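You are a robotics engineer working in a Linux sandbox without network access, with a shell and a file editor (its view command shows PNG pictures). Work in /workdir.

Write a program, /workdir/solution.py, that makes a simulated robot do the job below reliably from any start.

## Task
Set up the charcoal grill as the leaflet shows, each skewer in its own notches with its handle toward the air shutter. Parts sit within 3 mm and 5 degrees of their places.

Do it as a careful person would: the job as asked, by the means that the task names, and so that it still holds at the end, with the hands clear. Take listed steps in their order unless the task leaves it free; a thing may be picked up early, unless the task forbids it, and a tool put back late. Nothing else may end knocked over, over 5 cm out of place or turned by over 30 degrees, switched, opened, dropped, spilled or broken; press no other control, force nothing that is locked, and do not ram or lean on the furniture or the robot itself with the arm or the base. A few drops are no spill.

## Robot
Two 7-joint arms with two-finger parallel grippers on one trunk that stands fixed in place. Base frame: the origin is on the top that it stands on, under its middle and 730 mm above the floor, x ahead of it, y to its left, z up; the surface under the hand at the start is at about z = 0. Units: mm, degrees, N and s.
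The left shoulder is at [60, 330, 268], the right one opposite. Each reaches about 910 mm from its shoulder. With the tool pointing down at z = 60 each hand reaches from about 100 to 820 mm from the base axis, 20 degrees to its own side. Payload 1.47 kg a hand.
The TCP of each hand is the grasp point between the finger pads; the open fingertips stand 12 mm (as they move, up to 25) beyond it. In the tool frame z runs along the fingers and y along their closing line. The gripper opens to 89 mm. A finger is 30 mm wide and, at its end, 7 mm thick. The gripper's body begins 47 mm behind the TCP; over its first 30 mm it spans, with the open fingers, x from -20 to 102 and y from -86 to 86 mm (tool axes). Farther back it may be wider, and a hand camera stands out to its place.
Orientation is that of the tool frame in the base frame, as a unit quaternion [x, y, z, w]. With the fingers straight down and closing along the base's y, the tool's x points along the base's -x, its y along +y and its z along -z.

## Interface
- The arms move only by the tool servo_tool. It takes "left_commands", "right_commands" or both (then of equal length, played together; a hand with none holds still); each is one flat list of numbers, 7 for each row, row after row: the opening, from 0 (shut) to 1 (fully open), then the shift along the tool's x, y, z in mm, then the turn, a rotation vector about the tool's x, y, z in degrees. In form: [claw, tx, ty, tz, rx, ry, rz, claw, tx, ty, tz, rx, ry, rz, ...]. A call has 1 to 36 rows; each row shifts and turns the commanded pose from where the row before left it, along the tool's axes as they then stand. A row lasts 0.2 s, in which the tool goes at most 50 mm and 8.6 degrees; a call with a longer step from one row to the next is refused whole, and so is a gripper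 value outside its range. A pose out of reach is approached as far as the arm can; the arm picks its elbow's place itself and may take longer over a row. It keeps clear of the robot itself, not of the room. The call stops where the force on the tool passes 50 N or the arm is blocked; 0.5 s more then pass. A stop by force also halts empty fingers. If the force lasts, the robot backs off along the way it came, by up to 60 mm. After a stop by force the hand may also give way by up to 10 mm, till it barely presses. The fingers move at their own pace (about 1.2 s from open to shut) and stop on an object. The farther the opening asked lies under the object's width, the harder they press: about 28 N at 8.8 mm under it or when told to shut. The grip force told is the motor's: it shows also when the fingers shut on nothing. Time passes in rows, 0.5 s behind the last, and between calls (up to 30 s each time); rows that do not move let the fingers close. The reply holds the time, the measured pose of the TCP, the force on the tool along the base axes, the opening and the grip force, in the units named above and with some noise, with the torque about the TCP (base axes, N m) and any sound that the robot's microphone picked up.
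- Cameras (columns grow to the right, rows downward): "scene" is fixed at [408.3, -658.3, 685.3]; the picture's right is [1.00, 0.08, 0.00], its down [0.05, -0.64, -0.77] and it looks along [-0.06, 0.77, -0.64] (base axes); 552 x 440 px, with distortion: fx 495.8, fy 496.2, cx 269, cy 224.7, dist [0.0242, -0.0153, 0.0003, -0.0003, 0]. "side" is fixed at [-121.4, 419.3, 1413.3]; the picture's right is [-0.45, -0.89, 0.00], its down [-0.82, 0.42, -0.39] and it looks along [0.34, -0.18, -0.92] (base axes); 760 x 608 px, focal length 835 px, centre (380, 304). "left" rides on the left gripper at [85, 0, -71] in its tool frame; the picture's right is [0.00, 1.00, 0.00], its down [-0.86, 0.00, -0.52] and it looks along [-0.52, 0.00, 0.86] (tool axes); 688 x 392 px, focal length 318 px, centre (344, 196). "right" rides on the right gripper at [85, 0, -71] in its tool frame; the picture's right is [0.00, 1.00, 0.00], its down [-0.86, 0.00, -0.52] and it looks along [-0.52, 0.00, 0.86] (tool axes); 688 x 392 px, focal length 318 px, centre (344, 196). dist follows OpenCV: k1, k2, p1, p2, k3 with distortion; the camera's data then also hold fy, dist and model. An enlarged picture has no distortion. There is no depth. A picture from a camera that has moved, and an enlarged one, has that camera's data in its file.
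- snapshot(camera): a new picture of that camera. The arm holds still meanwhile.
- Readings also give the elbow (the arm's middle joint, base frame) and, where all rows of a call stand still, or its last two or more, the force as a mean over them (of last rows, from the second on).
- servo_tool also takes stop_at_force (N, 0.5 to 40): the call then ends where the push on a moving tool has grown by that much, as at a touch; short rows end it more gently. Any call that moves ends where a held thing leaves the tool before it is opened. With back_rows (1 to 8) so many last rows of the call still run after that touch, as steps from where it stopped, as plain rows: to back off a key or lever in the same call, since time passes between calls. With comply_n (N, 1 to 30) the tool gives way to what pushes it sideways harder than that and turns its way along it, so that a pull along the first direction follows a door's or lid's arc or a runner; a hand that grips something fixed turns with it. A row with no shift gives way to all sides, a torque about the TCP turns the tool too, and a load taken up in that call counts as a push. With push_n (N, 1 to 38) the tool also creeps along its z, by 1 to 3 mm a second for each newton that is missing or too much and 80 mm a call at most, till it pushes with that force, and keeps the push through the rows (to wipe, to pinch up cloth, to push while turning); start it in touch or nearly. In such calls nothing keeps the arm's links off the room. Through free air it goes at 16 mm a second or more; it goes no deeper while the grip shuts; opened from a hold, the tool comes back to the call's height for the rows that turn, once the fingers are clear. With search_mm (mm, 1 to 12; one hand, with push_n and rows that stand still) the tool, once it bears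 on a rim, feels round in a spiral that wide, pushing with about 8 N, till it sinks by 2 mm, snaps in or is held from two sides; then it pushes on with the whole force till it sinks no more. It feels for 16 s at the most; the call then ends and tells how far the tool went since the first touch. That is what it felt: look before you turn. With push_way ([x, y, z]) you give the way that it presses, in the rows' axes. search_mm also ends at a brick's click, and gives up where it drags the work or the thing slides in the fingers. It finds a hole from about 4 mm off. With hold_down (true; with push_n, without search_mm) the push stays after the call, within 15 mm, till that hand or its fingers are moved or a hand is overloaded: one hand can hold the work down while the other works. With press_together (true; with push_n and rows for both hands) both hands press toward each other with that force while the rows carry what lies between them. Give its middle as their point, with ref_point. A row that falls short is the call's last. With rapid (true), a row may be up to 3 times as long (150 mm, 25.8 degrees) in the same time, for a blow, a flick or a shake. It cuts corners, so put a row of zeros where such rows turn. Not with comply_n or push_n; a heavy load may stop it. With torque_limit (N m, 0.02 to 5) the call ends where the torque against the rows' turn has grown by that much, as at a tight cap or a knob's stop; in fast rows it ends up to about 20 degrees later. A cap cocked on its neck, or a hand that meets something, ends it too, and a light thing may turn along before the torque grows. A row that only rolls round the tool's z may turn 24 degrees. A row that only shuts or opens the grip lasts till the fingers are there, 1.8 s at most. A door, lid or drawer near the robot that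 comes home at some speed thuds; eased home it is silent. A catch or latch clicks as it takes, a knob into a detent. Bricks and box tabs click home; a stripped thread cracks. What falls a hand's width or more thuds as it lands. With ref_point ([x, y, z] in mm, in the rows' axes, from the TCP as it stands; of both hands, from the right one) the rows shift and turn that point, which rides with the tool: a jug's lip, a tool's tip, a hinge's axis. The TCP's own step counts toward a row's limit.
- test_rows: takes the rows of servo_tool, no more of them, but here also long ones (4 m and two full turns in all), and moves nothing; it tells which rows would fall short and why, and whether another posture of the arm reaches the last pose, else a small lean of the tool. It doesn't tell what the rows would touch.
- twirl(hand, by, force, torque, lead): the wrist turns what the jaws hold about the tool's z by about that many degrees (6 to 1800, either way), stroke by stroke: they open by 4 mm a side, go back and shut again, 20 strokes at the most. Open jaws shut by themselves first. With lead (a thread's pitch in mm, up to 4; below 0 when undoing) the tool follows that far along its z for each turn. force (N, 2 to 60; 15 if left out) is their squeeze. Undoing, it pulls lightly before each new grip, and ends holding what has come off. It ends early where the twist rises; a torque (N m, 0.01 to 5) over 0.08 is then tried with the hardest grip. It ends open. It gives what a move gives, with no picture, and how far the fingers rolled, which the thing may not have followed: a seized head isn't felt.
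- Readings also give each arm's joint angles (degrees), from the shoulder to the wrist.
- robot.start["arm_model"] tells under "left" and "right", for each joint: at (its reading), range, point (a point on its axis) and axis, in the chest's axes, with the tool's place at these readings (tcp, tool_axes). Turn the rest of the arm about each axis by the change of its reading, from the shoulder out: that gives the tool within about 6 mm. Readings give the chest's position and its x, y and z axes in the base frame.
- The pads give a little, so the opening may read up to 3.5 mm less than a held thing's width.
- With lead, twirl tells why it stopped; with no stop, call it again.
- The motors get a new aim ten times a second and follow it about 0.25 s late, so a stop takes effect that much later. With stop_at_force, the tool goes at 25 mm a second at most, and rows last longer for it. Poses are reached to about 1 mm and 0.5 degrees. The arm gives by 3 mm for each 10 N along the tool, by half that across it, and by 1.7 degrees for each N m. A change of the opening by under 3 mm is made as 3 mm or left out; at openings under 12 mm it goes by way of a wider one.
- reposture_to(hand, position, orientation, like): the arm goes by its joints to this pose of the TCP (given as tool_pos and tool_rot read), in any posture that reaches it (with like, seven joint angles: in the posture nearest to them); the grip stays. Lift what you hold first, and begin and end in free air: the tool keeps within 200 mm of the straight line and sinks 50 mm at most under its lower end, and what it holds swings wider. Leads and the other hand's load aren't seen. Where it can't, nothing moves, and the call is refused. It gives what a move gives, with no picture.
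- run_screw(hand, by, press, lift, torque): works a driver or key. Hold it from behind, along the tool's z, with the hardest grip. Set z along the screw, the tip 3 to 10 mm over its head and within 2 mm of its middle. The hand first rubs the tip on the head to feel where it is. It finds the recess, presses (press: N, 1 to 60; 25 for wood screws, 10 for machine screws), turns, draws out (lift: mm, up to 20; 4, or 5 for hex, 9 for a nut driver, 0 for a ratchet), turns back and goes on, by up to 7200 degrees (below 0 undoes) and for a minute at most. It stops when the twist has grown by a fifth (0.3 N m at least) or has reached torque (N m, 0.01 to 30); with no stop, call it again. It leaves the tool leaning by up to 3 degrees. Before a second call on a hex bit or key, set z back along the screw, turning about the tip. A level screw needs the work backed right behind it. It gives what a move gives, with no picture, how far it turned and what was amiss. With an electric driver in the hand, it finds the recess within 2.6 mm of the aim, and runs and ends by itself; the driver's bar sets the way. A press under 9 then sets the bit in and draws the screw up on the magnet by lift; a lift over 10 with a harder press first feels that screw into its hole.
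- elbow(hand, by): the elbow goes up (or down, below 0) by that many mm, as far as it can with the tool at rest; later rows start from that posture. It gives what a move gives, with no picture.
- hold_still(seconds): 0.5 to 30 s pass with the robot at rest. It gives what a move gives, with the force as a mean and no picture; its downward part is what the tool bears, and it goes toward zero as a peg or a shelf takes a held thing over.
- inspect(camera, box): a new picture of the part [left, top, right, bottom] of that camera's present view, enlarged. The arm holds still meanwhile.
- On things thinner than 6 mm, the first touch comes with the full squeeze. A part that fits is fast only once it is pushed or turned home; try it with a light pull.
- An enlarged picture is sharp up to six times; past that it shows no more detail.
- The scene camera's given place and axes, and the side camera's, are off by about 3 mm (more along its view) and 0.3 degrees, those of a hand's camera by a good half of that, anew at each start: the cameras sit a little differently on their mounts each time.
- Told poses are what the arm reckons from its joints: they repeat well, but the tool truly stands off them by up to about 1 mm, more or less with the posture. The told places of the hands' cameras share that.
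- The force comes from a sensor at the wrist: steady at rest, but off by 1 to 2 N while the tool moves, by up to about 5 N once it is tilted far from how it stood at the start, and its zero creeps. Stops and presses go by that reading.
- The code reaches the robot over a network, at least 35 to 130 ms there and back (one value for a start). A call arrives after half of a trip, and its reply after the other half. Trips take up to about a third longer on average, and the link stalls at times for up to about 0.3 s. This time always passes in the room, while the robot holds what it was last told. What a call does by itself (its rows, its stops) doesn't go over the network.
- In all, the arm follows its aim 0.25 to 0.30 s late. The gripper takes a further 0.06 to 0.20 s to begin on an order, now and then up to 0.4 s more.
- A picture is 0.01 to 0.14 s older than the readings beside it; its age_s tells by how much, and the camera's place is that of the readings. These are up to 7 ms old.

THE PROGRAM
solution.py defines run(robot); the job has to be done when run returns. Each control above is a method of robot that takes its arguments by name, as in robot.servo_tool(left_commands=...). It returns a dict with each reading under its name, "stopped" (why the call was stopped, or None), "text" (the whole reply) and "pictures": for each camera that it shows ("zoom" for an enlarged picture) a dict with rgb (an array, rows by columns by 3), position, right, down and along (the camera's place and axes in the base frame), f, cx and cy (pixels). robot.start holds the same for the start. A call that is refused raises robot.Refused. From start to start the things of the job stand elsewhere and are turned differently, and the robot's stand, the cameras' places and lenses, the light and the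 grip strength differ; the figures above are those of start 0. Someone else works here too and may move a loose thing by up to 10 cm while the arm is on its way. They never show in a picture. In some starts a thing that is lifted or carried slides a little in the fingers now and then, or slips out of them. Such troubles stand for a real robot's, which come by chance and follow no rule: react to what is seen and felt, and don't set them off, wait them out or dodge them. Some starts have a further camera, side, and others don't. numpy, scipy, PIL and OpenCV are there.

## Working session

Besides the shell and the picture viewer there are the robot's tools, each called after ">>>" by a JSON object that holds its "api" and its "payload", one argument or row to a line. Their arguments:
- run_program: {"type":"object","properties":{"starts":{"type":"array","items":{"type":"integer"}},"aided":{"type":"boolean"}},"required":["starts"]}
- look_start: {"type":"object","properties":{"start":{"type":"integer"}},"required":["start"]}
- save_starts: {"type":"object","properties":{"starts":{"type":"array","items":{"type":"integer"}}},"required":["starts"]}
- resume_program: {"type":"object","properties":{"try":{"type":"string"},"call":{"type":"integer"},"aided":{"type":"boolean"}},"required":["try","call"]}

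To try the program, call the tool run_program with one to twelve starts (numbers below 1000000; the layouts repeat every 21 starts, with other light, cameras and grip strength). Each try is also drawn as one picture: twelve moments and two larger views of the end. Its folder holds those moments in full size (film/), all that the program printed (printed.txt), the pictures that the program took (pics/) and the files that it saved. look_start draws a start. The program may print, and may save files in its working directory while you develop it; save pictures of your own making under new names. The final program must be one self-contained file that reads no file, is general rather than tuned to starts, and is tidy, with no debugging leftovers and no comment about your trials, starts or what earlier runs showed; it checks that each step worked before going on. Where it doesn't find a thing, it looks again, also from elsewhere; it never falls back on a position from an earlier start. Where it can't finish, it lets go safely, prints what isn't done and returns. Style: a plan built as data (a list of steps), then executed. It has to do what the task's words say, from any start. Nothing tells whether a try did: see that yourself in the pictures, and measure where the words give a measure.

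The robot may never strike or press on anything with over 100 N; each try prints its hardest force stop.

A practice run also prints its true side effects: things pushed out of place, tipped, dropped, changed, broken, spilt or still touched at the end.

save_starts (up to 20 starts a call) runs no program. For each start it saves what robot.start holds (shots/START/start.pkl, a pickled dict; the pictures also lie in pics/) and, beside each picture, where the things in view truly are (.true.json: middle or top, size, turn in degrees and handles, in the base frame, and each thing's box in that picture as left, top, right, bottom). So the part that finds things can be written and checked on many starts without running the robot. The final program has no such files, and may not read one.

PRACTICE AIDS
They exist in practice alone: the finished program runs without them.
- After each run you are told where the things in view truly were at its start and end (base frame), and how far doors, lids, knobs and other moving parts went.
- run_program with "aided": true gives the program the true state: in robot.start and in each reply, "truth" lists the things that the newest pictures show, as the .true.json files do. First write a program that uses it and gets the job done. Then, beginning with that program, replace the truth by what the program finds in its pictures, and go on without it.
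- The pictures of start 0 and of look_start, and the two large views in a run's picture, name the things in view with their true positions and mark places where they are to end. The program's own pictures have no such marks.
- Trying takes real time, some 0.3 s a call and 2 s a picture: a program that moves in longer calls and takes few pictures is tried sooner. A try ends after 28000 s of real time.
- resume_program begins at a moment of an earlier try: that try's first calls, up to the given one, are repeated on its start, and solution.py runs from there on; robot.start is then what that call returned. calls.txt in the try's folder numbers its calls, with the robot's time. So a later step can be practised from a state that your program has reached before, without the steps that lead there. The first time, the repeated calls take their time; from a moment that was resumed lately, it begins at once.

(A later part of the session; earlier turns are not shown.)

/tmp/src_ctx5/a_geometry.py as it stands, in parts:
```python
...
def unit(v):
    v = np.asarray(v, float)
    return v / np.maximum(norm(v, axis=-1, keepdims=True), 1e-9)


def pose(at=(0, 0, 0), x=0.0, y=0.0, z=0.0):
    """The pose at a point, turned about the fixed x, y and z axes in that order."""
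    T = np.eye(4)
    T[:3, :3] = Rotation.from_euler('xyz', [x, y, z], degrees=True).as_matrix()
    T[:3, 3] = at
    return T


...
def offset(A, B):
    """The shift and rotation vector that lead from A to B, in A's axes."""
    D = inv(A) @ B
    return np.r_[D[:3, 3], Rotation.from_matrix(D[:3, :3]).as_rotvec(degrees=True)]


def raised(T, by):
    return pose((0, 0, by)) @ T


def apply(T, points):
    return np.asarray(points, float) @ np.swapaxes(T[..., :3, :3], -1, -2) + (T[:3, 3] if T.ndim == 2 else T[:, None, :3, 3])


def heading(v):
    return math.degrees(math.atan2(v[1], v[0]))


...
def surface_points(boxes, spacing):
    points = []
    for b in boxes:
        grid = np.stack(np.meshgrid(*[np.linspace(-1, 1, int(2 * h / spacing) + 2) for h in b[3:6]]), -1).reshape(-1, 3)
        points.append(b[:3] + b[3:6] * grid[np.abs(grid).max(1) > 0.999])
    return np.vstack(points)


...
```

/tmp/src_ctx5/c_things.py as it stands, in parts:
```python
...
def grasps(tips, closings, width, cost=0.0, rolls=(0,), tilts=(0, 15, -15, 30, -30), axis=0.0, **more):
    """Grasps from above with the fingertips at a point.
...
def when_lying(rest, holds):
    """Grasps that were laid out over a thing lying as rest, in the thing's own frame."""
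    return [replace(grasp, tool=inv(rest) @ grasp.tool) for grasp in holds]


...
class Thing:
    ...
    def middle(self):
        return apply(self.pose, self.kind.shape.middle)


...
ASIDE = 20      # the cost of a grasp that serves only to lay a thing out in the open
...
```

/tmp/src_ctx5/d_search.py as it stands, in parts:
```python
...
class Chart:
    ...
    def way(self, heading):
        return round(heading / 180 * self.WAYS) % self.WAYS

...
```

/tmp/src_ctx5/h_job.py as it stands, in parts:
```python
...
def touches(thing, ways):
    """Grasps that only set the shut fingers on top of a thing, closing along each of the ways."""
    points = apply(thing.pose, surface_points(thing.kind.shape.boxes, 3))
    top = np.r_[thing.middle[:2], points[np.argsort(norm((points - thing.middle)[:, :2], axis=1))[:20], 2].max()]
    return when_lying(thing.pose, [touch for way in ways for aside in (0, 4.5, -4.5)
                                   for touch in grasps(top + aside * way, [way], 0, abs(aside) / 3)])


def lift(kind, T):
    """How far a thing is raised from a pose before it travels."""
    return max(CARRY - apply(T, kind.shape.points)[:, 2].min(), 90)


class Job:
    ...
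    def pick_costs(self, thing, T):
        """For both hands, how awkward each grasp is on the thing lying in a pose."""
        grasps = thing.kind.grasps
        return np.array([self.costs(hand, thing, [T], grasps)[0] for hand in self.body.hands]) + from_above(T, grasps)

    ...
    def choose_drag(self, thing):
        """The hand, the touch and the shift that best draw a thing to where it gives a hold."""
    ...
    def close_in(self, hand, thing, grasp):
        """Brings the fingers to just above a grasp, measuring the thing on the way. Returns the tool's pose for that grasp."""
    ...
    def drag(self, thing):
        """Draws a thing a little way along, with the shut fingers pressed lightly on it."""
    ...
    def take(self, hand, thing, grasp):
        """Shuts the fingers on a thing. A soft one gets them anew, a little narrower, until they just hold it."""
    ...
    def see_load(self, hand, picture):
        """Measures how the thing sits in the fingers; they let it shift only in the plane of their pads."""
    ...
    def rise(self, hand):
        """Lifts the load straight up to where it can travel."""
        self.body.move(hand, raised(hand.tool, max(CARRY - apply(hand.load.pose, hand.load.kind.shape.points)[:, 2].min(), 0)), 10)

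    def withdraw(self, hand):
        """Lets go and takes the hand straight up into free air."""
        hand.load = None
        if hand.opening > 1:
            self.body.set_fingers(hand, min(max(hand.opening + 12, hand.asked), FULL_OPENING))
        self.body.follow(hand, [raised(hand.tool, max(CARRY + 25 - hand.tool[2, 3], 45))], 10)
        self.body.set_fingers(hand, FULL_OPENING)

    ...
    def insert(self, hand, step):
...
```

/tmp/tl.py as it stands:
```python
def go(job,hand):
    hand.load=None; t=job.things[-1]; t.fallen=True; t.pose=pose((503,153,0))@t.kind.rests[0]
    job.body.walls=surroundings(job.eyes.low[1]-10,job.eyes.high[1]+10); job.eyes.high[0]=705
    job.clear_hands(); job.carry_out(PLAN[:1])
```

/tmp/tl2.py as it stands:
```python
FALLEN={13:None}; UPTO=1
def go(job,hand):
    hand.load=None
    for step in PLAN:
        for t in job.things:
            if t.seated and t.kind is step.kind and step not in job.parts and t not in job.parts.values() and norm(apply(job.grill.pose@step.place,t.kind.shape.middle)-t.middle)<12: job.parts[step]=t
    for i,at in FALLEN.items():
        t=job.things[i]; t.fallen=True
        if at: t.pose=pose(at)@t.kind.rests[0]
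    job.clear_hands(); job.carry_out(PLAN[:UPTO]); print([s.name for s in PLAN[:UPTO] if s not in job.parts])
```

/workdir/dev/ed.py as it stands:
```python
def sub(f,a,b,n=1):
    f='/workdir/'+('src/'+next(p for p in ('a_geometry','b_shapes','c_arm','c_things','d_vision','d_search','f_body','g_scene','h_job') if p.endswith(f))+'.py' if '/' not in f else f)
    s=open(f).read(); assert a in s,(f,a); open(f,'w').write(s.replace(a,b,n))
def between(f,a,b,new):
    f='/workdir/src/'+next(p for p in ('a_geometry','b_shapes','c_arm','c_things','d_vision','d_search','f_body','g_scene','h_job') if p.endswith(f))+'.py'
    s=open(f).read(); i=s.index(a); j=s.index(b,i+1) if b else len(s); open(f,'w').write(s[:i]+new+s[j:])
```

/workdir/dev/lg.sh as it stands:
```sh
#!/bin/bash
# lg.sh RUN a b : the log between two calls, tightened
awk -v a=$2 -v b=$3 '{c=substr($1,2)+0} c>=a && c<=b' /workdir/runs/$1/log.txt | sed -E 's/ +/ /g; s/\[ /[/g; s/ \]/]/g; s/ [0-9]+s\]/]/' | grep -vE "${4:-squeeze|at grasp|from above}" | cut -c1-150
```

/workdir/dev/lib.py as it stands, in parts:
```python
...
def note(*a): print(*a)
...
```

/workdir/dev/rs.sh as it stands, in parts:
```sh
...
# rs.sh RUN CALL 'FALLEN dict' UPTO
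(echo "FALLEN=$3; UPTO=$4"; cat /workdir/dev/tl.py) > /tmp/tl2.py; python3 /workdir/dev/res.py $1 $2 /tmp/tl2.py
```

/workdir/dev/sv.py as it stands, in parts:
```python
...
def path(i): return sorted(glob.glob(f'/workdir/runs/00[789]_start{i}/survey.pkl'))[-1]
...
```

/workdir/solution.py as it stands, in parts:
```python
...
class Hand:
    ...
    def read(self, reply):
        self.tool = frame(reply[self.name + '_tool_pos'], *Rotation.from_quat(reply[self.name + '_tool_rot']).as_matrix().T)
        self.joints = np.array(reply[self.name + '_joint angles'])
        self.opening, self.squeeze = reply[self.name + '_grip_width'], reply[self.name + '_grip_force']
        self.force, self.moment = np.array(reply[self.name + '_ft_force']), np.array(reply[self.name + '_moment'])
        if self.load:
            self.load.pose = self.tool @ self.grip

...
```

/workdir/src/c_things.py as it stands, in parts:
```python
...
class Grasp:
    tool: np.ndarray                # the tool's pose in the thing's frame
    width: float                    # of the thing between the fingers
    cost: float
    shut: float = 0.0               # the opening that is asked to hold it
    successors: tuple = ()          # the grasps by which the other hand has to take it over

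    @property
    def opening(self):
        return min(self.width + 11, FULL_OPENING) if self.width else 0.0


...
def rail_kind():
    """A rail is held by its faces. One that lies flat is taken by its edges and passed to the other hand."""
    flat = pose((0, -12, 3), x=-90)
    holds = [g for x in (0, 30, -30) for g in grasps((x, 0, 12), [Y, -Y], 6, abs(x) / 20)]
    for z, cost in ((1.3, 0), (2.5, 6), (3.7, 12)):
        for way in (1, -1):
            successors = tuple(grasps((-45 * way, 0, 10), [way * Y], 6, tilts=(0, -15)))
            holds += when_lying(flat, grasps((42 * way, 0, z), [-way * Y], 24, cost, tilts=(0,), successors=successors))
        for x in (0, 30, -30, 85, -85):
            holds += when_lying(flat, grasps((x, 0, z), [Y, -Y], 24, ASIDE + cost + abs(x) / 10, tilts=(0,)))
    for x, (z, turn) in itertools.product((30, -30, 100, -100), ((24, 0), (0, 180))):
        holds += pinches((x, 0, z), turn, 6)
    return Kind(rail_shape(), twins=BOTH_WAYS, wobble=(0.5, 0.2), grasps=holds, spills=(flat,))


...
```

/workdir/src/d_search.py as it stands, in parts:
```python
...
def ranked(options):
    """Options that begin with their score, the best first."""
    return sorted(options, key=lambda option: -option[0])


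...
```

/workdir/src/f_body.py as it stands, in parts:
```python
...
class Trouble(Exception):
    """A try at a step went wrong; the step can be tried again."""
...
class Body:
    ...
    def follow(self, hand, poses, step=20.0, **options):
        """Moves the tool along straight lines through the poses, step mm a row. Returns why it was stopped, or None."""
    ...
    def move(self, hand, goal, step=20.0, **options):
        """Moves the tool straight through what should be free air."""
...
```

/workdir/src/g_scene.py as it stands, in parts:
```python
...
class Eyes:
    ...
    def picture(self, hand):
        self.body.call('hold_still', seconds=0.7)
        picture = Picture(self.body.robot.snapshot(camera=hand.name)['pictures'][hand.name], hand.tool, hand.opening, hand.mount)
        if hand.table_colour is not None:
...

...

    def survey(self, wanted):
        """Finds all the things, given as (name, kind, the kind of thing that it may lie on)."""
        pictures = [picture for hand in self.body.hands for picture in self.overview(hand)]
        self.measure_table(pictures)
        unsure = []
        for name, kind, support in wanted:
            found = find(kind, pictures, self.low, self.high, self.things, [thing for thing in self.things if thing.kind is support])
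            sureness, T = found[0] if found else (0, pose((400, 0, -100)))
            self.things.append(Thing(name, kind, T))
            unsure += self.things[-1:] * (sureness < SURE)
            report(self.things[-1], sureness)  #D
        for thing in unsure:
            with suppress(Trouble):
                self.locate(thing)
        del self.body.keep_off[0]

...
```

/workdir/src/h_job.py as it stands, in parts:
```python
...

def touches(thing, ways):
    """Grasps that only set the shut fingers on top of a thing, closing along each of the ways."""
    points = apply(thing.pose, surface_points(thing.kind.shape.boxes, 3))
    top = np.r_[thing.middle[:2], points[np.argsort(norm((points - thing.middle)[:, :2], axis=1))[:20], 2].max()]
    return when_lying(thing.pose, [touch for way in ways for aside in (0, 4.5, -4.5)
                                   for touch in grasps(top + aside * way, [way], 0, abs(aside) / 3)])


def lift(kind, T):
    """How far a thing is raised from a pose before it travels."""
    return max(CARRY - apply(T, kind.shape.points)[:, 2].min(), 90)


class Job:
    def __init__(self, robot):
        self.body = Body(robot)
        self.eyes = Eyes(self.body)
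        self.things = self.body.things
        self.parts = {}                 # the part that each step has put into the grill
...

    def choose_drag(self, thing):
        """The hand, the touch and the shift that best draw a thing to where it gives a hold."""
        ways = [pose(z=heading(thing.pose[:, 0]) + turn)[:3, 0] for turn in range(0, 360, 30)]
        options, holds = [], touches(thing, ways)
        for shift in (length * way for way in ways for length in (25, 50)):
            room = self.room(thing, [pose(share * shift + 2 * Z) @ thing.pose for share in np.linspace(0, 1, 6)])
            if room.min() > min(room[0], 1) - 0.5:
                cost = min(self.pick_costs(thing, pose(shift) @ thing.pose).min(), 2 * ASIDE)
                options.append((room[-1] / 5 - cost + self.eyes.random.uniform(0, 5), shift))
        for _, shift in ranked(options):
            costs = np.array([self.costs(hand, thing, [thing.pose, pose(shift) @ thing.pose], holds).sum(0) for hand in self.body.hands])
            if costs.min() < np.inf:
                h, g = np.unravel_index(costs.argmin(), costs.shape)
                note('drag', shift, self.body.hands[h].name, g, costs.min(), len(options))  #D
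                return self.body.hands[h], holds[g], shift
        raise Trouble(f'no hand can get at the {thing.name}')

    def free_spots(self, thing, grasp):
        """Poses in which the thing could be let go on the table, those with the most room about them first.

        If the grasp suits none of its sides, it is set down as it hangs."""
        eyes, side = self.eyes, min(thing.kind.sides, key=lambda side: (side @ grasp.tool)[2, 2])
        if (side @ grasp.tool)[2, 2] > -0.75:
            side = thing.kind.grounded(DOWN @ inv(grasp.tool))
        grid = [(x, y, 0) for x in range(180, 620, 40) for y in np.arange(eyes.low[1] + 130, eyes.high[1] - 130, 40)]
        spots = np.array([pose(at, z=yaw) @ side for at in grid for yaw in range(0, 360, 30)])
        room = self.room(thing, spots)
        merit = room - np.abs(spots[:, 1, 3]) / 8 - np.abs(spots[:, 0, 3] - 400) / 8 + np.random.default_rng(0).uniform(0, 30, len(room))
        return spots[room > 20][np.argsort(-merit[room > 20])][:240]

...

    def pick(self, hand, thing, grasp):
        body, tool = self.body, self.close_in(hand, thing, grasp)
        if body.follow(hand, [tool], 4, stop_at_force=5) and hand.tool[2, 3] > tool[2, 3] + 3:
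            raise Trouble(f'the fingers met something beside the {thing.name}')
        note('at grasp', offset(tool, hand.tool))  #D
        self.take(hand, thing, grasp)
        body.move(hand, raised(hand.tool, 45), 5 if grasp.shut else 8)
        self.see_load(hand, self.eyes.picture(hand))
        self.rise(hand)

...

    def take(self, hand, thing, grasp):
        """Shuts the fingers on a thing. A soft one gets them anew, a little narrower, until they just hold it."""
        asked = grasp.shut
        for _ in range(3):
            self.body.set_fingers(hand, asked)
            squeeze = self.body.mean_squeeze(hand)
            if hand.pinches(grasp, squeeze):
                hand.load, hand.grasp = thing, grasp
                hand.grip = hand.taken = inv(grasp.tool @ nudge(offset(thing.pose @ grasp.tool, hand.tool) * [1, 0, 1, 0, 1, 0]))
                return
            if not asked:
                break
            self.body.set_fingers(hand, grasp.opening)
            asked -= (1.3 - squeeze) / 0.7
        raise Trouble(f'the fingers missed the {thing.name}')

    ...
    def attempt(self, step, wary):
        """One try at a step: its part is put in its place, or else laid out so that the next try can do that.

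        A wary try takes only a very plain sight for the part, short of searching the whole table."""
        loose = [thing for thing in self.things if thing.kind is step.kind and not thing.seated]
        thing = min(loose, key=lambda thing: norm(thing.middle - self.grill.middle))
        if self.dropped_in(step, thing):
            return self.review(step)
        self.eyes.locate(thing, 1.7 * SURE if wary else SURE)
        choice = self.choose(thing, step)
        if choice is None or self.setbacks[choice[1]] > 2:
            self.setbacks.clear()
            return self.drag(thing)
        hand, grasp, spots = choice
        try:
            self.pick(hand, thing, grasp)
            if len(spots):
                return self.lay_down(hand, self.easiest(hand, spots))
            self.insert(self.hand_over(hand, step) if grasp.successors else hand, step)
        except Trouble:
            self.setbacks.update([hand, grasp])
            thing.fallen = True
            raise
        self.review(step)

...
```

```bash
cd /workdir; dev/py dev/ov.py 042_start29 672n 676 679n 683; dev/lg.sh 042_start27 480 1200 "still|squeeze|from above|grill|entry|lowered" | head -130
```

```text
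[486] seen charcoal stick [341. 135. 27.] up [-0. -0.01 1.] 0.03 | true ([502.0, -126.0, 13.0], 148.0, 0) 307
[505] seen charcoal stick [478. -103. 36.] up [-0. -0. 1.] 0.05 | true ([502.0, -126.0, 13.0], 148.0, 0) 41
[557] seen charcoal stick [501. -126. 39.] up [-0. -0.12 0.99] 0.07 | true ([502.0, -126.0, 13.0], 148.0, 0) 26
[569] seen charcoal stick [446. 556. 38.] up [-0. 0.02 1.] 0.06 | true ([729.0, 28.0, 13.0], -111.0, 0) 600
[575] seen charcoal stick [487. 361. 8.] up [0. 0.04 1.] 0.05 | true ([729.0, 28.0, 13.0], -111.0, 0) 411
[581] seen charcoal stick [289. 203. 119.] up [-0.01 -0.03 1.] 0.11 | true ([502.0, -126.0, 13.0], 148.0, 0) 406
[597] seen charcoal stick [729. 27. 12.] up [0. 0.02 1.] 0.35 | true ([729.0, 28.0, 13.0], -111.0, 0) 1
[597] choose charcoal stick left 0 0 cost inf pick [inf 14.4] put [1.3 1.4]
[597] stage right 99 [580. -32. 13.] 30.16
[615] before grasp [0.15 -0. -0. -0.36 0. -0.09] 0.34
[617] at grasp [0.76 0.58 0.66 0.01 0.01 0.18]
[623] in hand [0.2 0.12 -0.02] [0.7 0.12 0.08] 0.17 0.17 [0. -0.3 -1.3]
[632] laid [0.13 -0.19 2.81 -0.04 0.08 0.09]
[642] seen charcoal stick [578. -31. 12.] up [-0. 0. 1.] 0.38 | true ([578.0, -31.0, 13.0], 60.0, 0) 1
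[642] choose charcoal stick left 7 0 cost 1.5 pick [0. 1.] put [1.3 1.4]
[658] before grasp [0.05 -0.28 0.07 0.09 -0. 0.06] 0.32
[663] at grasp [0.85 -0.17 -0.41 -0.02 0.2 0.21]
[669] in hand [-0.05 0.31 -0.27] [0.74 -0.48 0.2] 0.22 0.27 [0.5 -0.3 -0.6]
[675] in hand [-0.4 0.36 0.22] [0.74 -0.48 0.2] 0.17 0.21 [0.6 -0.3 -0.6]
[678] in hand [-0.14 0.31 -0.04] [0.74 -0.48 0.2] 0.15 0.18 [0.5 -0.2 -0.5]
[689] PLACED first charcoal stick onto the grate [-1.01 0.28 -0.27 -0.08 -0.08 -0.05] 0.19 1.0
[703] seen charcoal stick [503. -126. 12.] up [0. -0. 1.] 0.34 | true ([502.0, -126.0, 13.0], 148.0, 0) 1
[703] choose charcoal stick right 5 0 cost 0.4 pick [0. 0.] put [0.5 0.4]
[710] before grasp [0.01 -0.05 0.1 0.08 -0. 0.13] 0.33
[715] at grasp [0.11 -0.42 0.85 -0.02 0.24 -0.12]
[721] in hand [0.07 0.55 -0.09] [0.06 0.65 0.24] 0.29 0.31 [0.4 -0.3 -1.]
[723] DROP charcoal stick [405. 64. 173.] 17.29
[727] TROUBLE the charcoal stick slipped out of the fingers
[742] seen charcoal stick [390. 74. 13.] up [-0. 0.01 1.] 0.38 | true ([391.0, 74.0, 13.0], -165.0, 45) 1
[742] choose charcoal stick left 0 0 cost 2.5 pick [2. 3.] put [0.5 1.4]
[750] before grasp [-0.01 0.36 0.19 -0.02 0. -0.03] 0.37
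[755] at grasp [0.28 0.4 1.15 -0. 0.21 0.15]
[761] in hand [-0.44 0.29 -0.02] [0.57 1.25 0.22] 0.31 0.32 [1. -0.3 -0.6]
[765] in hand [-1. -0.49 -0.38] [0.57 1.25 0.22] 0.23 0.25 [1. -0.5 -0.8]
[768] in hand [-0.83 -0.42 -0.46] [0.57 1.25 0.22] 0.17 0.2 [1.1 -0.4 -0.6]
[783] PLACED second charcoal stick onto the grate [-0.36 -0.6 0.41 -0.04 0.02 -0.32] 0.24 1.0
[790] seen rail [481. 356. 15.] up [-0. 0. 1.] 0.18 | true ([481.0, 357.0, 12.0], 80.0, 0) 3
[790] choose rail left 0 0 cost 0.0 pick [0. 0.8] put [0. 0.]
[797] before grasp [-0.58 0.07 -0.25 -0. 0.02 -0.16] 0.43
[802] at grasp [0.64 -0.37 0.7 -0.09 -0.02 -0.14]
[808] in hand [0. -0.34 -0.39] [0.56 0.5 -0.02] 0.28 0.29 [0.9 -0.4 -2.7]
[810] DROP rail [479. 352. 174.] 1.7
[814] TROUBLE the rail slipped out of the fingers
[823] seen rail [478. 350. 14.] up [-0. -0.08 1.] 0.27 | true ([478.0, 351.0, 12.0], 80.0, 0) 2
[823] choose rail right 8 0 cost 1.7 pick [1. 0.8] put [0. 0.]
[838] before grasp [-0.58 0.06 -0.17 0.01 -0.01 0.06] 0.36
[842] at grasp [-0.48 -0.26 -0. 0.01 -0.04 0.57]
[848] in hand [0.49 0.03 0.78] [-0.41 -0.62 0.12] 0.31 0.32 [-0.3 -0.7 -2.7]
[849] STOPPED servo_tool stopped in row 12 (right hand): the held thing left the tool; the commanded pose is now the measured one
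[851] TROUBLE the rail slipped out of the fingers
[869] seen rail [504. 345. 5.] up [-0. -0.98 0.21] 0.4 | true ([504.0, 346.0, 3.0], 87.0, 90) 2
[869] choose rail left 55 0 cost 11.7 pick [10.6 inf] put [1. 1.]
[876] before grasp [0.38 0.46 0.18 -0.01 -0. -0.] 0.38
[881] at grasp [-0.24 0.19 0.63 -0.1 -0.19 0.11]
[884] TROUBLE the fingers missed the rail
[892] seen rail [512. 344. 5.] up [-0. -1. -0.04] 0.34 | true ([512.0, 345.0, 3.0], 86.0, 90) 2
[892] choose rail left 0 0 cost inf pick [17.2 inf] put [1. 1.]
[892] stage left 39 [550.39 134. 3.] 40.18
[899] before grasp [0.6 0.14 0.04 -0.01 -0.03 -0.01] 0.42
[901] at grasp [-0.32 -0.8 -0.38 0.05 -0.02 -0.26]
[902] STOPPED servo_tool stopped in row 1 (left hand): the held thing left the tool; the commanded pose is now the measured one
[904] TROUBLE the fingers missed the rail
[913] seen rail [511. 344. 4.] up [0. -0.99 -0.12] 0.45 | true ([511.0, 345.0, 3.0], 86.0, 90) 2
[913] choose rail left 0 0 cost inf pick [22.8 inf] put [1. 1.]
[913] stage left 50 [546. 138.39 3.] 49.84
[920] before grasp [-0.23 0.08 0.37 0. 0.01 0.01] 0.3
[923] at grasp [0.61 0.1 0.19 0.09 0.13 -0.02]
[926] TROUBLE the fingers missed the rail
[934] seen rail [506. 344. 4.] up [-0. -1. 0.03] 0.35 | true ([506.0, 345.0, 3.0], 84.0, 90) 1
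[934] choose rail left 30 0 cost 7.3 pick [6.2 inf] put [1. 1.]
[941] before grasp [0.33 -0.06 -0.13 -0.01 0.01 -0.01] 0.5
[943] at grasp [-0.04 0.5 -0.07 -0.03 -0.07 0.07]
[947] STOPPED servo_tool stopped in row 6 (left hand): the held thing left the tool; the commanded pose is now the measured one
[949] TROUBLE the rail slipped out of the fingers
[958] seen rail [502. 344. 3.] up [-0. -1. -0.01] 0.46 | true ([502.0, 345.0, 3.0], 83.0, 90) 1
[958] choose rail left 30 0 cost 9.7 pick [8.7 inf] put [1. 1.]
[966] before grasp [0.49 -0.4 -0.29 -0.01 0.17 0.03] 0.5
[971] at grasp [-0.23 0.98 0.06 -0.09 -0.09 0.42]
[977] in hand [-0.25 -0.26 0.58] [-0.19 -0.04 -0.09] 0.27 0.29 [0.6 0.2 -2.6]
[978] STOPPED servo_tool stopped in row 10 (left hand): the held thing left the tool; the commanded pose is now the measured one
[980] TROUBLE the rail slipped out of the fingers
[989] seen rail [503. 342. 3.] up [-0. -1. 0.06] 0.43 | true ([503.0, 343.0, 3.0], 84.0, 90) 1
[989] choose rail left 42 0 cost 12.2 pick [11.2 inf] put [1. 1.]
[997] before grasp [0.52 -0.11 0.36 -0.02 -0. -0.01] 0.49
[1002] at grasp [0.51 0.58 -0.63 0.07 0.23 -0.09]
[1005] TROUBLE the fingers missed the rail
[1014] seen rail [512. 342. 3.] up [-0. -1. 0.03] 0.4 | true ([512.0, 343.0, 3.0], 88.0, 90) 1
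[1014] choose rail left 30 0 cost 12.9 pick [11.8 inf] put [1. 1.]
[1022] before grasp [0.43 -0.13 0.21 -0.01 0.01 -0.01] 0.48
[1024] at grasp [-0.09 -0.13 0.32 -0.02 -0.16 0.11]
[1030] in hand [-0.03 -0.38 0.62] [-0.08 0.31 -0.08] 0.29 0.3 [0.2 0.3 -2.7]
[1031] meeting [315.13 66.89 275.29] -155.0 0 11.41
[1041] to take [0.66 -0.13 0.12 0.01 0.07 0.01] 0.02
[1044] TROUBLE the rail has slid in the fingers
[1065] seen rail [494. -62. 3.] up [0. -1. -0.02] 0.36 | true ([496.0, -62.0, 3.0], 179.0, 90) 2
[1065] choose rail right 30 0 cost 14.1 pick [13.1 6.1] put [1. 1.]
[1065] drag [-21.97 -11.93 0.] right 0 0.0 15
[1080] before grasp [0.14 0.22 -0.57 0.1 -0.01 -0.01] 0.34
[1085] touched [0.59 0.6 0.64 0.1 0.39 -0.31] [0.3 -0.5 0.2]
[1086] dragged [-20.59 -12.12 -0.83] [1.1 0.4 3.2]
[1095] seen rail [489. -66. 2.] up [0. -1. 0.02] 0.36 | true ([488.0, -66.0, 3.0], 179.0, 90) 1
[1095] choose rail right 42 0 cost 5.2 pick [5.2 5.2] put [0. 0.]
[1102] before grasp [-0.08 -0.13 0.43 0. 0. 0.03] 0.37
[1105] at grasp [0.37 0.49 0.17 -0.04 0.13 0.4]
[1111] in hand [0.07 0.18 0.12] [0.37 0.17 0.36] 0.27 0.27 [0. -0.7 -2.8]
[1112] STOPPED servo_tool stopped in row 12 (right hand): the held thing left the tool; the commanded pose is now the measured one
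[1114] TROUBLE the rail slipped out of the fingers
[1122] seen rail [573. -43. 2.] up [0. -1. -0.02] 0.37 | true ([572.0, -44.0, 3.0], -171.0, 90) 1
[1122] choose rail right 30 0 cost 4.3 pick [3.3 4.3] put [0. 0.]
[1129] before grasp [-0.23 -0.08 0.13 0.01 -0. 0.03] 0.36
[1131] at grasp [0.43 -0.06 0.05 0.01 0.02 -0.02]
[1137] in hand [-0.25 0.1 0.19] [0.43 0.15 0.25] 0.28 0.28 [-0.1 -0.6 -2.4]
[1138] meeting [324.87 53.11 275.29] 25.0 0 1.38
[1147] to take [-0.38 -0.27 0.18 0.03 -0.52 -0.49] 0.3
[1150] to take [-0.55 -0.06 0.22 0.01 0.36 -0.05] 0.28
[1165] in hand [0.05 0.1 0.1] [-0.39 0.28 -0.35] 0.26 0.28 [0.1 0.2 0.3]
[1168] in hand [-0.08 0.23 -0.25] [-0.39 0.28 -0.35] 0.28 0.32 [0.1 0.2 0.3]
[1180] PLACED back rail into its brackets [-0.32 -0.15 -0.53 -0.08 -0.05 -0.04] 0.22 1.0
[1187] seen rail [464. 644. 12.] up [0. 0. 1.] 0.25 | true ([464.0, 644.0, 12.0], 83.0, 0) 0
[1187] choose rail left 7 0 cost 0.4 pick [0. inf] put [0.2 0.2]
[1194] before grasp [0.13 0.04 0.23 -0.01 0.03 0.15] 0.39
[1199] at grasp [-0.56 -0.72 1.04 0.24 -0. 0.09]
```

View /workdir/v/a.png

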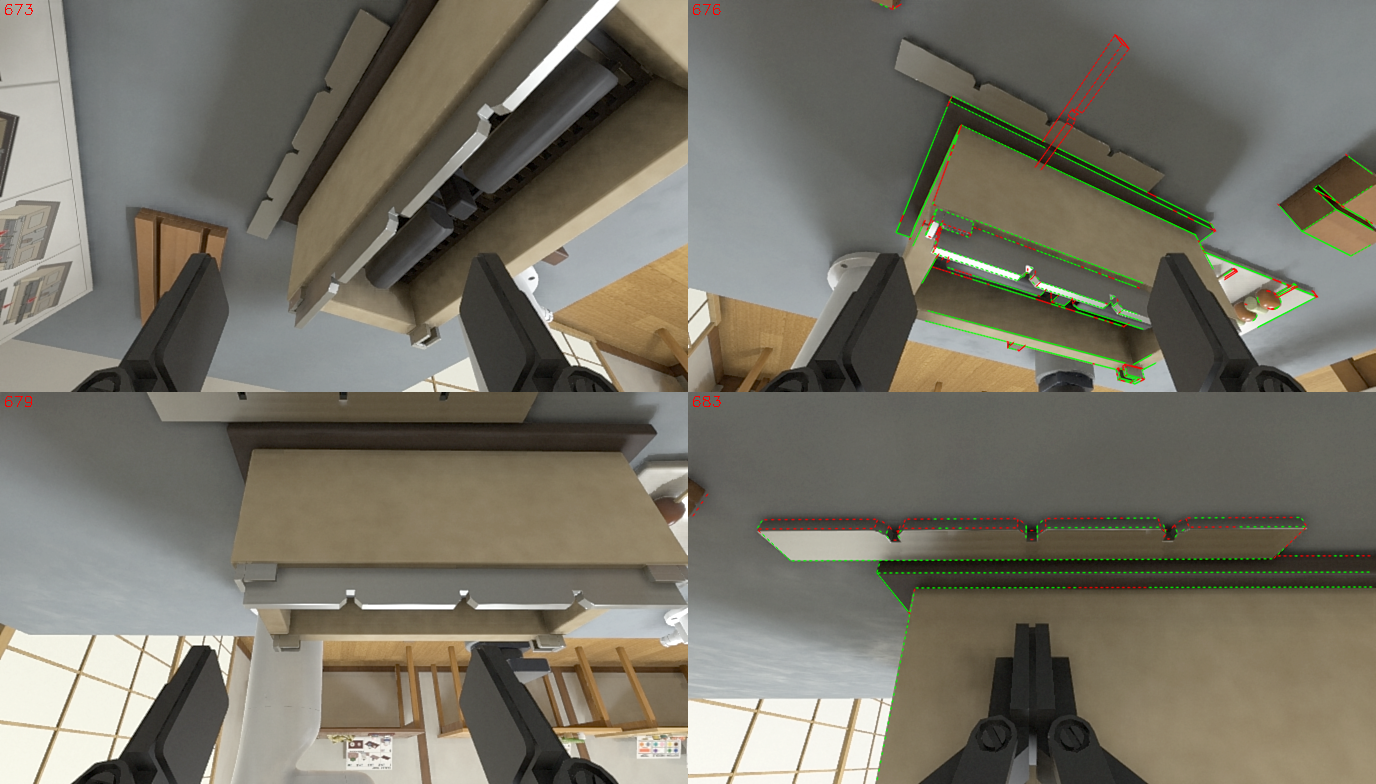

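```bash
cd /workdir; cat > /tmp/e.py <<'E'
import sys; sys.path.insert(0,'/workdir/dev')
from ed import *
sub('things','''    successors: tuple = ()          # the grasps by which the other hand has to take it over
''','''    successors: tuple = ()          # the grasps by which the other hand has to take it over
    deep: bool = False              # the fingers feel their way down to the ground before they shut
''')
between('things','''    for z, cost in ((1.3, 0)''','''    for x, (z, turn) in itertools.product((30''','''    for way in (1, -1):
        successors = tuple(grasps((-45 * way, 0, 10), [way * Y], 6, tilts=(0, -15)))
        holds += when_lying(flat, grasps((42 * way, 0, 3.5), [-way * Y], 24, tilts=(0,), successors=successors, deep=True))
    for x in (0, 30, -30, 85, -85):
        holds += when_lying(flat, grasps((x, 0, 3.5), [Y, -Y], 24, ASIDE + abs(x) / 10, tilts=(0,), deep=True))
''')
between('job','''def touches(thing, ways):''','''def lift(kind''','''def touches(thing, ways):
    """Grasps that only set the shut fingers on top of a thing, closing along each of the ways."""
    points = apply(thing.pose, surface_points(thing.kind.shape.boxes, 3))
    top = np.r_[thing.middle[:2], points[np.argsort(norm((points - thing.middle)[:, :2], axis=1))[:20], 2].max()]
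    return when_lying(thing.pose, [touch for way in ways for aside in (0, 4.5, -4.5)
                                   for touch in grasps(top + aside * way, [way], 0, abs(aside) / 3)])


def shoves(thing, way):
    """Grasps that set the shut fingers just behind a thing, to push it along a way."""
    points, across = apply(thing.pose, surface_points(thing.kind.shape.boxes, 3)), np.cross(Z, way)
    points = points[np.abs((points - thing.middle) @ across) < 8]
    rear = points[points @ way < (points @ way).min() + 5]
    tips = np.r_[(rear.mean(0) - 22 * way)[:2], max(rear[:, 2].min(), 0) + 5]
    return when_lying(thing.pose, grasps(tips, [across, -across], 0, rolls=(0, 15, -15, 30, -30), tilts=(0,), axis=tips[2], deep=True))


''')
between('job','''    def choose_drag(self''','''    def free_spots''','''    def choose_slide(self, thing):
        """The hand, the touch and the shift that best bring a thing to where it gives a hold. Pushing it is surer than drawing it."""
        ways, random = [pose(z=heading(thing.pose[:, 0]) + turn)[:3, 0] for turn in range(0, 360, 30)], self.eyes.random
        on_top, doubt, options = touches(thing, ways), random.uniform(25, 45), []
        moves = [(length * way, on_top, doubt) for way in ways for length in (25, 50)]
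        moves += [(length * way, shoves(thing, way), 0) for way in ways[::3] for length in (25, 50, 100)]
        for shift, holds, cost in moves:
            room = self.room(thing, [pose(share * shift + 2 * Z) @ thing.pose for share in np.linspace(0, 1, 8)])
            if room.min() > min(room[0], 1) - 0.5 and self.eyes.on_table(thing.middle + shift):
                cost += min(self.pick_costs(thing, pose(shift) @ thing.pose).min(), 2 * ASIDE)
                options.append((room[-1] / 5 - cost + random.uniform(0, 5), shift, holds))
        for _, shift, holds in ranked(options):
            poses = [pose(share * shift) @ thing.pose for share in (0, 0.5, 1)]
            costs = np.array([self.costs(hand, thing, poses, holds).sum(0) for hand in self.body.hands])
            if costs.min() < np.inf:
                h, g = np.unravel_index(costs.argmin(), costs.shape)
                note('push' if holds[g].deep else 'drag', shift, self.body.hands[h].name, g, costs.min(), len(options))  #D
                return self.body.hands[h], holds[g], shift
        raise Trouble(f'no hand can get at the {thing.name}')

''')
between('job','''    def pick(self''','''    def take(self''','''    def descend(self, hand, thing, grasp):
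        """Brings the fingers round a thing, or beside it."""
        tool = self.close_in(hand, thing, grasp)
        if self.body.follow(hand, [tool], 4, stop_at_force=5):
            if hand.tool[2, 3] > tool[2, 3] + 3:
                raise Trouble(f'the fingers met something beside the {thing.name}')
        elif grasp.deep:
            self.body.follow(hand, [raised(tool, -7)], 1.2, stop_at_force=2.5)
        note('at grasp', offset(tool, hand.tool), hand.force)  #D

    def pick(self, hand, thing, grasp):
        self.descend(hand, thing, grasp)
        self.take(hand, thing, grasp)
        self.body.move(hand, raised(hand.tool, 45), 5 if grasp.shut else 8)
        self.see_load(hand, self.eyes.picture(hand))
        self.rise(hand)

    def slide(self, thing):
        """Shifts a thing a little way with the shut fingers: from behind, or pressed lightly on top of it."""
        hand, touch, shift = self.choose_slide(thing)
        body, thing.fallen = self.body, True
        if touch.deep:
            self.descend(hand, thing, touch)
            body.follow(hand, [raised(hand.tool, 1), pose(shift + 4.5 * unit(shift) + Z) @ hand.tool], 3, stop_at_force=9)
        elif body.follow(hand, [raised(self.close_in(hand, thing, touch), -7)], 1.5, stop_at_force=2.5):
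            body.follow(hand, [pose(shift) @ hand.tool], 3, push_n=3, push_way=(-hand.tool[2, :3]).tolist())
        else:
            raise Trouble(f'the fingers missed the {thing.name}')
        note('slid', offset(thing.pose @ touch.tool, hand.tool), hand.force)  #D
        thing.pose = pose((hand.tool - thing.pose @ touch.tool)[:3, 3] * [1, 1, 0]) @ thing.pose
        self.withdraw(hand)

''')
sub('job','return self.drag(thing)','return self.slide(thing)')
sub('scene','''    def survey(self, wanted):''','''    def on_table(self, point):
        """Whether a point is over the table and well clear of its ends."""
        return self.low[0] < point[0] and self.low[1] + 40 < point[1] < self.high[1] - 40

    def survey(self, wanted):''')
E
dev/py /tmp/e.py; cat dev/rs.sh dev/t_pick.py dev/drop.py; ls dev
```

```text
#!/bin/bash
# rs.sh RUN CALL 'FALLEN dict' UPTO
(echo "FALLEN=$3; UPTO=$4"; cat /workdir/dev/tl.py) > /tmp/tl2.py; python3 /workdir/dev/res.py $1 $2 /tmp/tl2.py
"""t_pick.py RUN CALL INDEX [x y z yaw] : what the planner would do with a thing as recorded"""
from ov import *
import lib
def job_at(run,call):
    e=[k for k in kept(run) if k['call']<=call][-1]
    class R: start=pickle.load(open(f"/workdir/shots/{int(run.split('start')[1])%21}/start.pkl",'rb'))
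    job=Job(R); job.things+=things(e); job.eyes.low,job.eyes.high=e['bounds']; job.body.walls=e['walls']; job.body.keep_off=[LOW_AIR]; return job
if __name__=='__main__':
    job=job_at(sys.argv[1],int(sys.argv[2])); t=job.things[int(sys.argv[3])]
    if len(sys.argv)>4: a=list(map(float,sys.argv[4:])); t.pose=pose(a[:3],z=a[3])@t.kind.grounded(t.kind.sides[-1])
    print(t.name,t.middle,'in grill',apply(inv(job.grill.pose),t.middle)); t0=time.time()
    c=job.choose(t,next(s for s in PLAN if s.kind is t.kind))
    if c is None: job.choose_drag(t)
    print(f'{time.time()-t0:.0f}s')


# practice only: lets every part fall once or twice on its way, and logs the true poses (run aided)
import zlib
DROPS = Counter(); TRUE = {}
_call, _report, _keep, _run2 = Body.call, report, keep, _run
class Proxy:
    def __init__(s, robot): s._r = robot; s.start = robot.start; s.Refused = robot.Refused
    def __getattr__(s, n):
        def f(**k):
            r = getattr(s._r, n)(**k)
            if n == 'snapshot':
                STATE['truth'] = r.get('truth') or []
                for name in {t['name'] for t in STATE['truth']}: TRUE[name] = [t for t in STATE['truth'] if t['name'] == name]
            return r
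        return f
def _run(robot):
    global RNG
    RNG = np.random.default_rng(zlib.crc32(np.round(robot.start['left_tool_pos'], 1).tobytes() + robot.start['pictures']['scene']['rgb'].tobytes()) + SALT)
    _run2(Proxy(robot))
SALT, MOST = 0, 1
def call(self, control, **a):
    h = next((h for h in self.hands if h.load and (a.get('hand') == h.name or h.name + '_commands' in a)), None)
    if h and DROPS[h.load] < MOST and not self.other(h).load and (control == 'reposture_to' and RNG.random() < .65 or a.get('stop_at_force') == GUARD and RNG.random() < .6):
        DROPS[h.load] += 1; v = np.zeros(3)
        if control == 'reposture_to':
            q = h.joints + RNG.random() ** 1.5 * (np.array(a['like']) - h.joints); T = h.arm.forward(q)[0][0]
            with suppress(Refusal): self.send(control, hand=h.name, position=T[:3, 3].tolist(), like=q.tolist(), orientation=Rotation.from_matrix(T[:3, :3]).as_quat().tolist())
            v = h.tool[:3, :3].T @ (unit((np.array(a['position']) - h.tool[:3, 3]) * [1, 1, 0]) * RNG.uniform(0, 22))
        w = min(h.opening + 8, FULL_OPENING) / FULL_OPENING; turn = RNG.normal(size=3) * 2
        note('DROP', h.load.name, h.load.middle.round(), norm(v))
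        self.send('servo_tool', **{h.name + '_commands': [w, *v, *turn] * 3 + [w, 0, 0, 0, 0, 0, 0] * 3 + [h.asked / FULL_OPENING, 0, 0, 0, 0, 0, 0]})
        return _call(self, 'hold_still', seconds=0.5)
    return _call(self, control, **a)
Body.call = call
def report(thing, sureness):
    key = thing.name.split()[0] if 'holder' not in thing.name else 'holder'
    ts = [t for n, l in TRUE.items() for t in l if key in n and ('holder' in n) == ('holder' in thing.name) and ('stand' in n) == ('stand' in thing.name)]
    t = min(ts, key=lambda t: norm(t['centre'] - thing.middle), default=None)
    note('seen', thing.name, thing.middle.round(), 'up', thing.pose[2, :3], sureness, '| true', t and (t['centre'], t['yaw'], t.get('tilt')), t and round(norm(t['centre'] - thing.middle)))
def keep(eyes, hand, picture):
    _keep(eyes, hand, picture)
    with open('truth.pkl', 'ab') as f: pickle.dump((STATE['calls'], STATE['truth'], [t.fallen for t in eyes.things]), f)
a.py
base.py
build.py
cs.sh
drop.py
ed.py
g1.py
g_fing.py
g_grill.py
g_parts.py
geofit.py
grillpar.pkl
hooks.py
k.py
k0.py
known.pkl
leaf.py
leaf2.py
lg.sh
lib.py
mk_known.py
mont.py
mounts.pkl
ov.py
py
res.py
rp.py
rs.sh
sm.sh
survey_tail.py
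sv.py
t0.py
t1.py
t2.py
t3.py
t4.py
t5.py
t_back.py
t_coal.py
t_edge.py
t_edge2.py
t_fall.py
t_find.py
t_hand.py
t_load.py
t_pick.py
t_plan.py
t_rank.py
t_sim.py
t_slide.py
tl.py
tr.py
x1.py
x2.py
x3.py
```

```bash
cd /workdir; sed -i 's/choose_drag/choose_slide/' dev/t_pick.py; cat dev/res.py dev/tl.py; dev/py dev/t_pick.py 042_start29 683 10; dev/py dev/t_pick.py 042_start29 683 9;  sed -n '670,680p' runs/042_start29/calls.txt | cut -c1-100
```

```text
"""res.py RUN CALL TAIL : dev solution that restores the state kept at CALL and runs go(job) of TAIL"""
import sys,pickle,base64,subprocess,re
run,call,tail=sys.argv[1],int(sys.argv[2]),sys.argv[3]
f=open(f'/workdir/runs/{run}/kept.pkl','rb'); K=[]
while True:
    try: K.append(pickle.load(f))
    except EOFError: break
e=[k for k in K if k['call']<=call][-1]; print('call',e['call'])
st=pickle.load(open(f"/workdir/shots/{int(run.split('start')[1])%21}/start.pkl",'rb'))
e['arm_model']=st['arm_model']; e['cal']={k['hand']:(k['mount'],k['table']) for k in K if k['table'] is not None}
blob=base64.b64encode(pickle.dumps(e)).decode()
open('/tmp/tail.py','w').write(f'''
import base64
E=pickle.loads(base64.b64decode("{blob}"))
def _run(robot):
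    class R:
        start={{**robot.hold_still(seconds=0.5),'arm_model':E['arm_model']}}
        def __getattr__(s,n): return getattr(robot,n)
    job=Job(R()); b=job.body; KIND={{n:k for n,k,*_ in SCENE}}; STATE['calls']=E['call']+1; STATE['base']=E['call']
    job.things+=[Thing(t[0],KIND[t[0]],*t[1:]) for t in E['things']]
    job.eyes.low,job.eyes.high=E.get('bounds',(np.array([20,-500]),np.array([730,790]))); b.keep_off=[LOW_AIR]; b.walls=surroundings(job.eyes.low[1]-10,job.eyes.high[1]+10)
    for h in b.hands:
        h.mount,h.table_colour=E['cal'][h.name]
        if h.name==E['hand'] and E['load'] is not None:
            h.load=job.things[E['load']]; h.grip=h.taken=inv(h.tool)@h.load.pose; h.asked=0
            h.grasp=min(h.load.kind.grasps,key=lambda g:norm(offset(inv(g.tool),h.grip)))
    go(job,next(h for h in b.hands if h.name==E['hand']))
'''+open(tail).read())
subprocess.run(['python3','/workdir/dev/build.py','/tmp/tail.py'])
def go(job,hand):
    hand.load=None
    for step in PLAN:
        for t in job.things:
            if t.seated and t.kind is step.kind and step not in job.parts and t not in job.parts.values() and norm(apply(job.grill.pose@step.place,t.kind.shape.middle)-t.middle)<12: job.parts[step]=t
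    for i,at in FALLEN.items():
        t=job.things[i]; t.fallen=True
        if at: t.pose=pose(at)@t.kind.rests[0]
    job.clear_hands(); job.carry_out(PLAN[:UPTO]); print([s.name for s in PLAN[:UPTO] if s not in job.parts])
rail [367.11 261.63   3.84] in grill [-70.35  96.12   3.38]
push [-2.   99.98  0.  ] left 4 4.998474068582304 20
4s
rail [330.16 190.79 125.3 ] in grill [  0.    58.5  124.92]
choose rail left 0 0 cost 0.0 pick [0. 0.] put [0. 0.]
1s
670 1156.6 s servo_tool
671 1158.3 s reposture_to
672 1159.5 s hold_still
673 1159.6 s snapshot
674 1161.7 s reposture_to
675 1162.9 s hold_still
676 1163.0 s snapshot
677 1185.4 s reposture_to
678 1186.7 s hold_still
679 1186.8 s snapshot
680 1188.9 s servo_tool
```

```bash
cd /workdir; sed -i 's/surroundings(job.eyes.low\[1\]-10,job.eyes.high\[1\]+10)/surroundings(job.eyes.low[1]-10,job.eyes.high[1]+10,{717 if int(run.split("start")[1])%21 in (7,9) else 767})/' dev/res.py; dev/rs.sh 042_start29 676 '{10:(366,261,0)}' 6; python3 -c "import ast;ast.parse(open('solution.py').read())"
```

```text
2112 lines
call 676
```

>>> {"api": "resume_program", "payload": {
  "try": "042_start29",
  "call": 676
}}

```text
start 29: the program ran to its end; ended at 2481 s after 439 calls; force stops 0; side effects: grill shutter was dropped, not set down; grill coal0 was dropped, not set down; grill coal1 was dropped, not set down; grill rail1 was dropped, not set down; grill rail0 was dropped, not set down; picture: runs/043_start29/film.png
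truly, at the start (base frame, mm): clay table grill middle [268.0, 190.0, 62.0], turned -89.0 degrees; iron fire grate middle [206.0, 577.0, 16.0], turned 37.0 degrees; air shutter middle [570.0, 71.0, 4.0], turned 172.0 degrees; notched rail middle [395.0, 522.0, 20.0], turned -81.0 degrees; charcoal stick middle [557.0, -124.0, 13.0], turned -90.0 degrees; notched rail middle [442.0, 529.0, 20.0], turned -81.0 degrees; charcoal stick middle [484.0, -160.0, 13.0], turned -7.0 degrees; chicken skewer middle [258.0, -115.0, 21.0], turned -88.0 degrees; pepper skewer middle [544.0, -257.0, 13.0], turned -92.0 degrees; meatball skewer middle [241.0, -24.0, 21.0], turned -87.0 degrees; shutter stand middle [445.0, -35.0, 20.0], turned -90.0 degrees; skewer plate middle [259.0, -90.0, 5.0], turned -87.0 degrees
truly, at the end (base frame, mm): clay table grill middle [268.0, 190.0, 62.0], turned -89.0 degrees; iron fire grate middle [273.0, 190.0, 82.0], turned 91.0 degrees; air shutter middle [190.0, 189.0, 60.0], turned -89.0 degrees; notched rail middle [330.0, 192.0, 124.0], turned -89.0 degrees; charcoal stick middle [273.0, 130.0, 84.0], turned 91.0 degrees; notched rail middle [366.0, 238.0, 3.0], turned -89.0 degrees; charcoal stick middle [270.0, 252.0, 84.0], turned -89.0 degrees; chicken skewer middle [258.0, -115.0, 21.0], turned -88.0 degrees; pepper skewer middle [544.0, -257.0, 13.0], turned -92.0 degrees; meatball skewer middle [241.0, -24.0, 21.0], turned -87.0 degrees; shutter stand middle [446.0, -37.0, 20.0], turned -87.0 degrees; skewer plate middle [259.0, -90.0, 5.0], turned -87.0 degrees; leaflet middle [634.0, 400.0, 133.0], turned -84.0 degrees
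front rail into its brackets: the rail has been moved
front rail into its brackets: the rail has been moved
front rail into its brackets: the rail has been moved
front rail into its brackets: the rail has been moved
front rail into its brackets: the rail has been moved
front rail into its brackets: the rail has been moved
front rail into its brackets: the rail has been moved
front rail into its brackets: the rail has been moved
front rail into its brackets: the rail has been moved
front rail into its brackets: the rail has been moved
front rail into its brackets: the rail has been moved
['front rail into its brackets']
```

```bash
cd /workdir; dev/lg.sh 043_start29 0 5000 "squeeze" | head -70
```

```text
[683] seen rail [354.1 261.4 4.1] -88.8 up [-0. -1. -0.05] 0.25
[683] push [-2.13 99.98 0.] left 4 6.81 20
[686] from above [0.16 0.12 0.28 -0.04 -0.02 -0.]
[690] before grasp [0. 0. 0. 0. 0. -0.] 0.0
[690] TROUBLE the rail has been moved
[699] seen rail [353.7 261.7 3.7] -88.8 up [-0. -1. -0.03] 0.21
[699] push [-2.12 99.98 0.] left 4 6.66 20
[702] from above [0.56 0.1 0.21 -0.05 -0.1 0.01]
[706] before grasp [0. 0. 0. 0. 0. 0.] 0.0
[706] TROUBLE the rail has been moved
[715] seen rail [353.6 260.7 3.8] -88.7 up [0. -1. -0.03] 0.23
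[728] seen rail [353.4 261.1 5.3] -88.7 up [0. -1. -0.09] 0.27
[728] push [-0.58 24.99 0.] left 4 3.83 20
[731] from above [0.26 0.2 0.67 -0.03 0.12 0.]
[735] before grasp [0. 0. -0. -0. 0. 0.] 0.0
[735] TROUBLE the rail has been moved
[744] seen rail [354.3 261.1 4.5] -88.7 up [0. -1. -0.03] 0.2
[744] push [-2.28 99.97 0.] left 4 3.37 20
[747] from above [0.84 0.27 0.14 -0.05 0.03 0.]
[751] before grasp [0. 0. -0. 0. 0. -0.] 0.0
[751] TROUBLE the rail has been moved
[760] seen rail [354.2 261.2 4.3] -88.8 up [0. -1. -0.04] 0.15
[760] push [-2.07 99.98 0.] left 4 5.61 20
[764] from above [0.4 0.18 -0.01 -0.04 -0.02 -0.01]
[768] before grasp [-0.03 -0.01 0. -0. 0. -0.] 0.0
[768] TROUBLE the rail has been moved
[776] seen rail [353.7 261.5 4.3] -88.8 up [-0. -1. -0.05] 0.25
[776] push [-2.08 99.98 0.] left 4 5.83 20
[780] from above [0.49 0.18 0.87 -0.05 0.02 0.]
[784] before grasp [0. 0. -0. 0. 0. 0.] 0.0
[784] TROUBLE the rail has been moved
[793] seen rail [353.7 261.4 4.3] -88.9 up [-0. -1. -0.05] 0.25
[793] push [-2.03 99.98 0.] left 4 6.43 20
[796] from above [0.28 0.19 0.7 -0.04 -0.01 -0.01]
[800] before grasp [0. 0. -0. -0. -0. 0.] 0.0
[800] TROUBLE the rail has been moved
[809] seen rail [353.6 261.2 4.1] -88.8 up [-0. -1. -0.06] 0.16
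[809] push [-2.19 99.98 0.] left 4 6.81 20
[813] from above [-0.23 -0.18 0.29 -0.04 -0.01 0.03]
[817] before grasp [0. -0. 0. 0. -0. -0.] 0.0
[817] TROUBLE the rail has been moved
[826] seen rail [353.2 261.1 5.4] -88.8 up [0. -0.99 -0.17] 0.21
[838] seen rail [527.5 590.2 135.8] 165.0 up [-1. -0.03 -0.01] 0.05
[844] seen rail [376.3 320.7 0.4] -89.1 up [-0.01 -0.62 0.78] 0.05
[902] seen rail [378.4 261.6 5.3] 91.1 up [-0.01 -1. 0.02] 0.14
[915] seen rail [197.7 11.5 7.2] -177.0 up [0.02 -1. 0.09] 0.04
[928] seen rail [330.4 -95.9 8.8] 93.1 up [0.01 -0.98 0.18] 0.04
[936] push [0.53 -24.99 -0.] left 5 0.39 20
[940] from above [0. 0. 0. -0. -0. 0.]
[944] before grasp [-0.16 -0.19 0.17 0.05 -0.04 0.03] 0.46
[948] at grasp [0.24 -0.24 4.83 0.19 0.12 0.03] [-2.3 -0.6 1.9]
[949] slid [29.44 0.1 3.91 0.19 0.12 0.03] [-2.4 0.2 1.9]
[957] seen rail [354.3 238.2 4.] -88.8 up [-0. -1. -0.01] 0.2
[957] push [-2.12 99.98 0.] left 4 4.8 22
[961] from above [0.69 0.2 0.5 -0.06 0.04 0.]
[965] before grasp [0. 0. -0. 0. -0. -0.] 0.0
[965] TROUBLE the rail has been moved
[974] seen rail [353.5 237.6 3.9] -88.7 up [0. -1. -0.08] 0.15
[974] push [-2.15 99.98 0.] left 4 6.82 22
[978] from above [-0.58 -0.23 0.88 -0.04 -0.05 0.03]
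[982] before grasp [0. 0. 0. -0. 0. 0.] 0.0
[982] TROUBLE the rail has been moved
[991] seen rail [353.7 237.4 3.4] -88.8 up [0. -1. -0.04] 0.21
[1003] seen rail [353.6 237.8 6.] -88.9 up [0. -0.98 -0.17] 0.14
[1009] seen rail [392. 517.2 10.1] 99.8 up [0.01 -0.99 -0.14] 0.01
[1068] seen rail [379.6 206.5 0.5] 91.1 up [-0. -0.11 0.99] 0.13
[1081] seen rail [334.8 -107.1 9.6] 93.0 up [0.01 -0.98 0.18] 0.04
[1095] seen rail [326.5 -32.2 8.6] 93.0 up [-0. -0.99 0.11] 0.04
[1104] push [-2.11 99.98 0.] left 4 6.69 22
[1109] from above [-0.5 -0.29 0.39 -0.05 -0.07 0.04]
```

```bash
cd /workdir; dev/py dev/ov.py 043_start29 686 690 940 944
```

```text
(no output)
```

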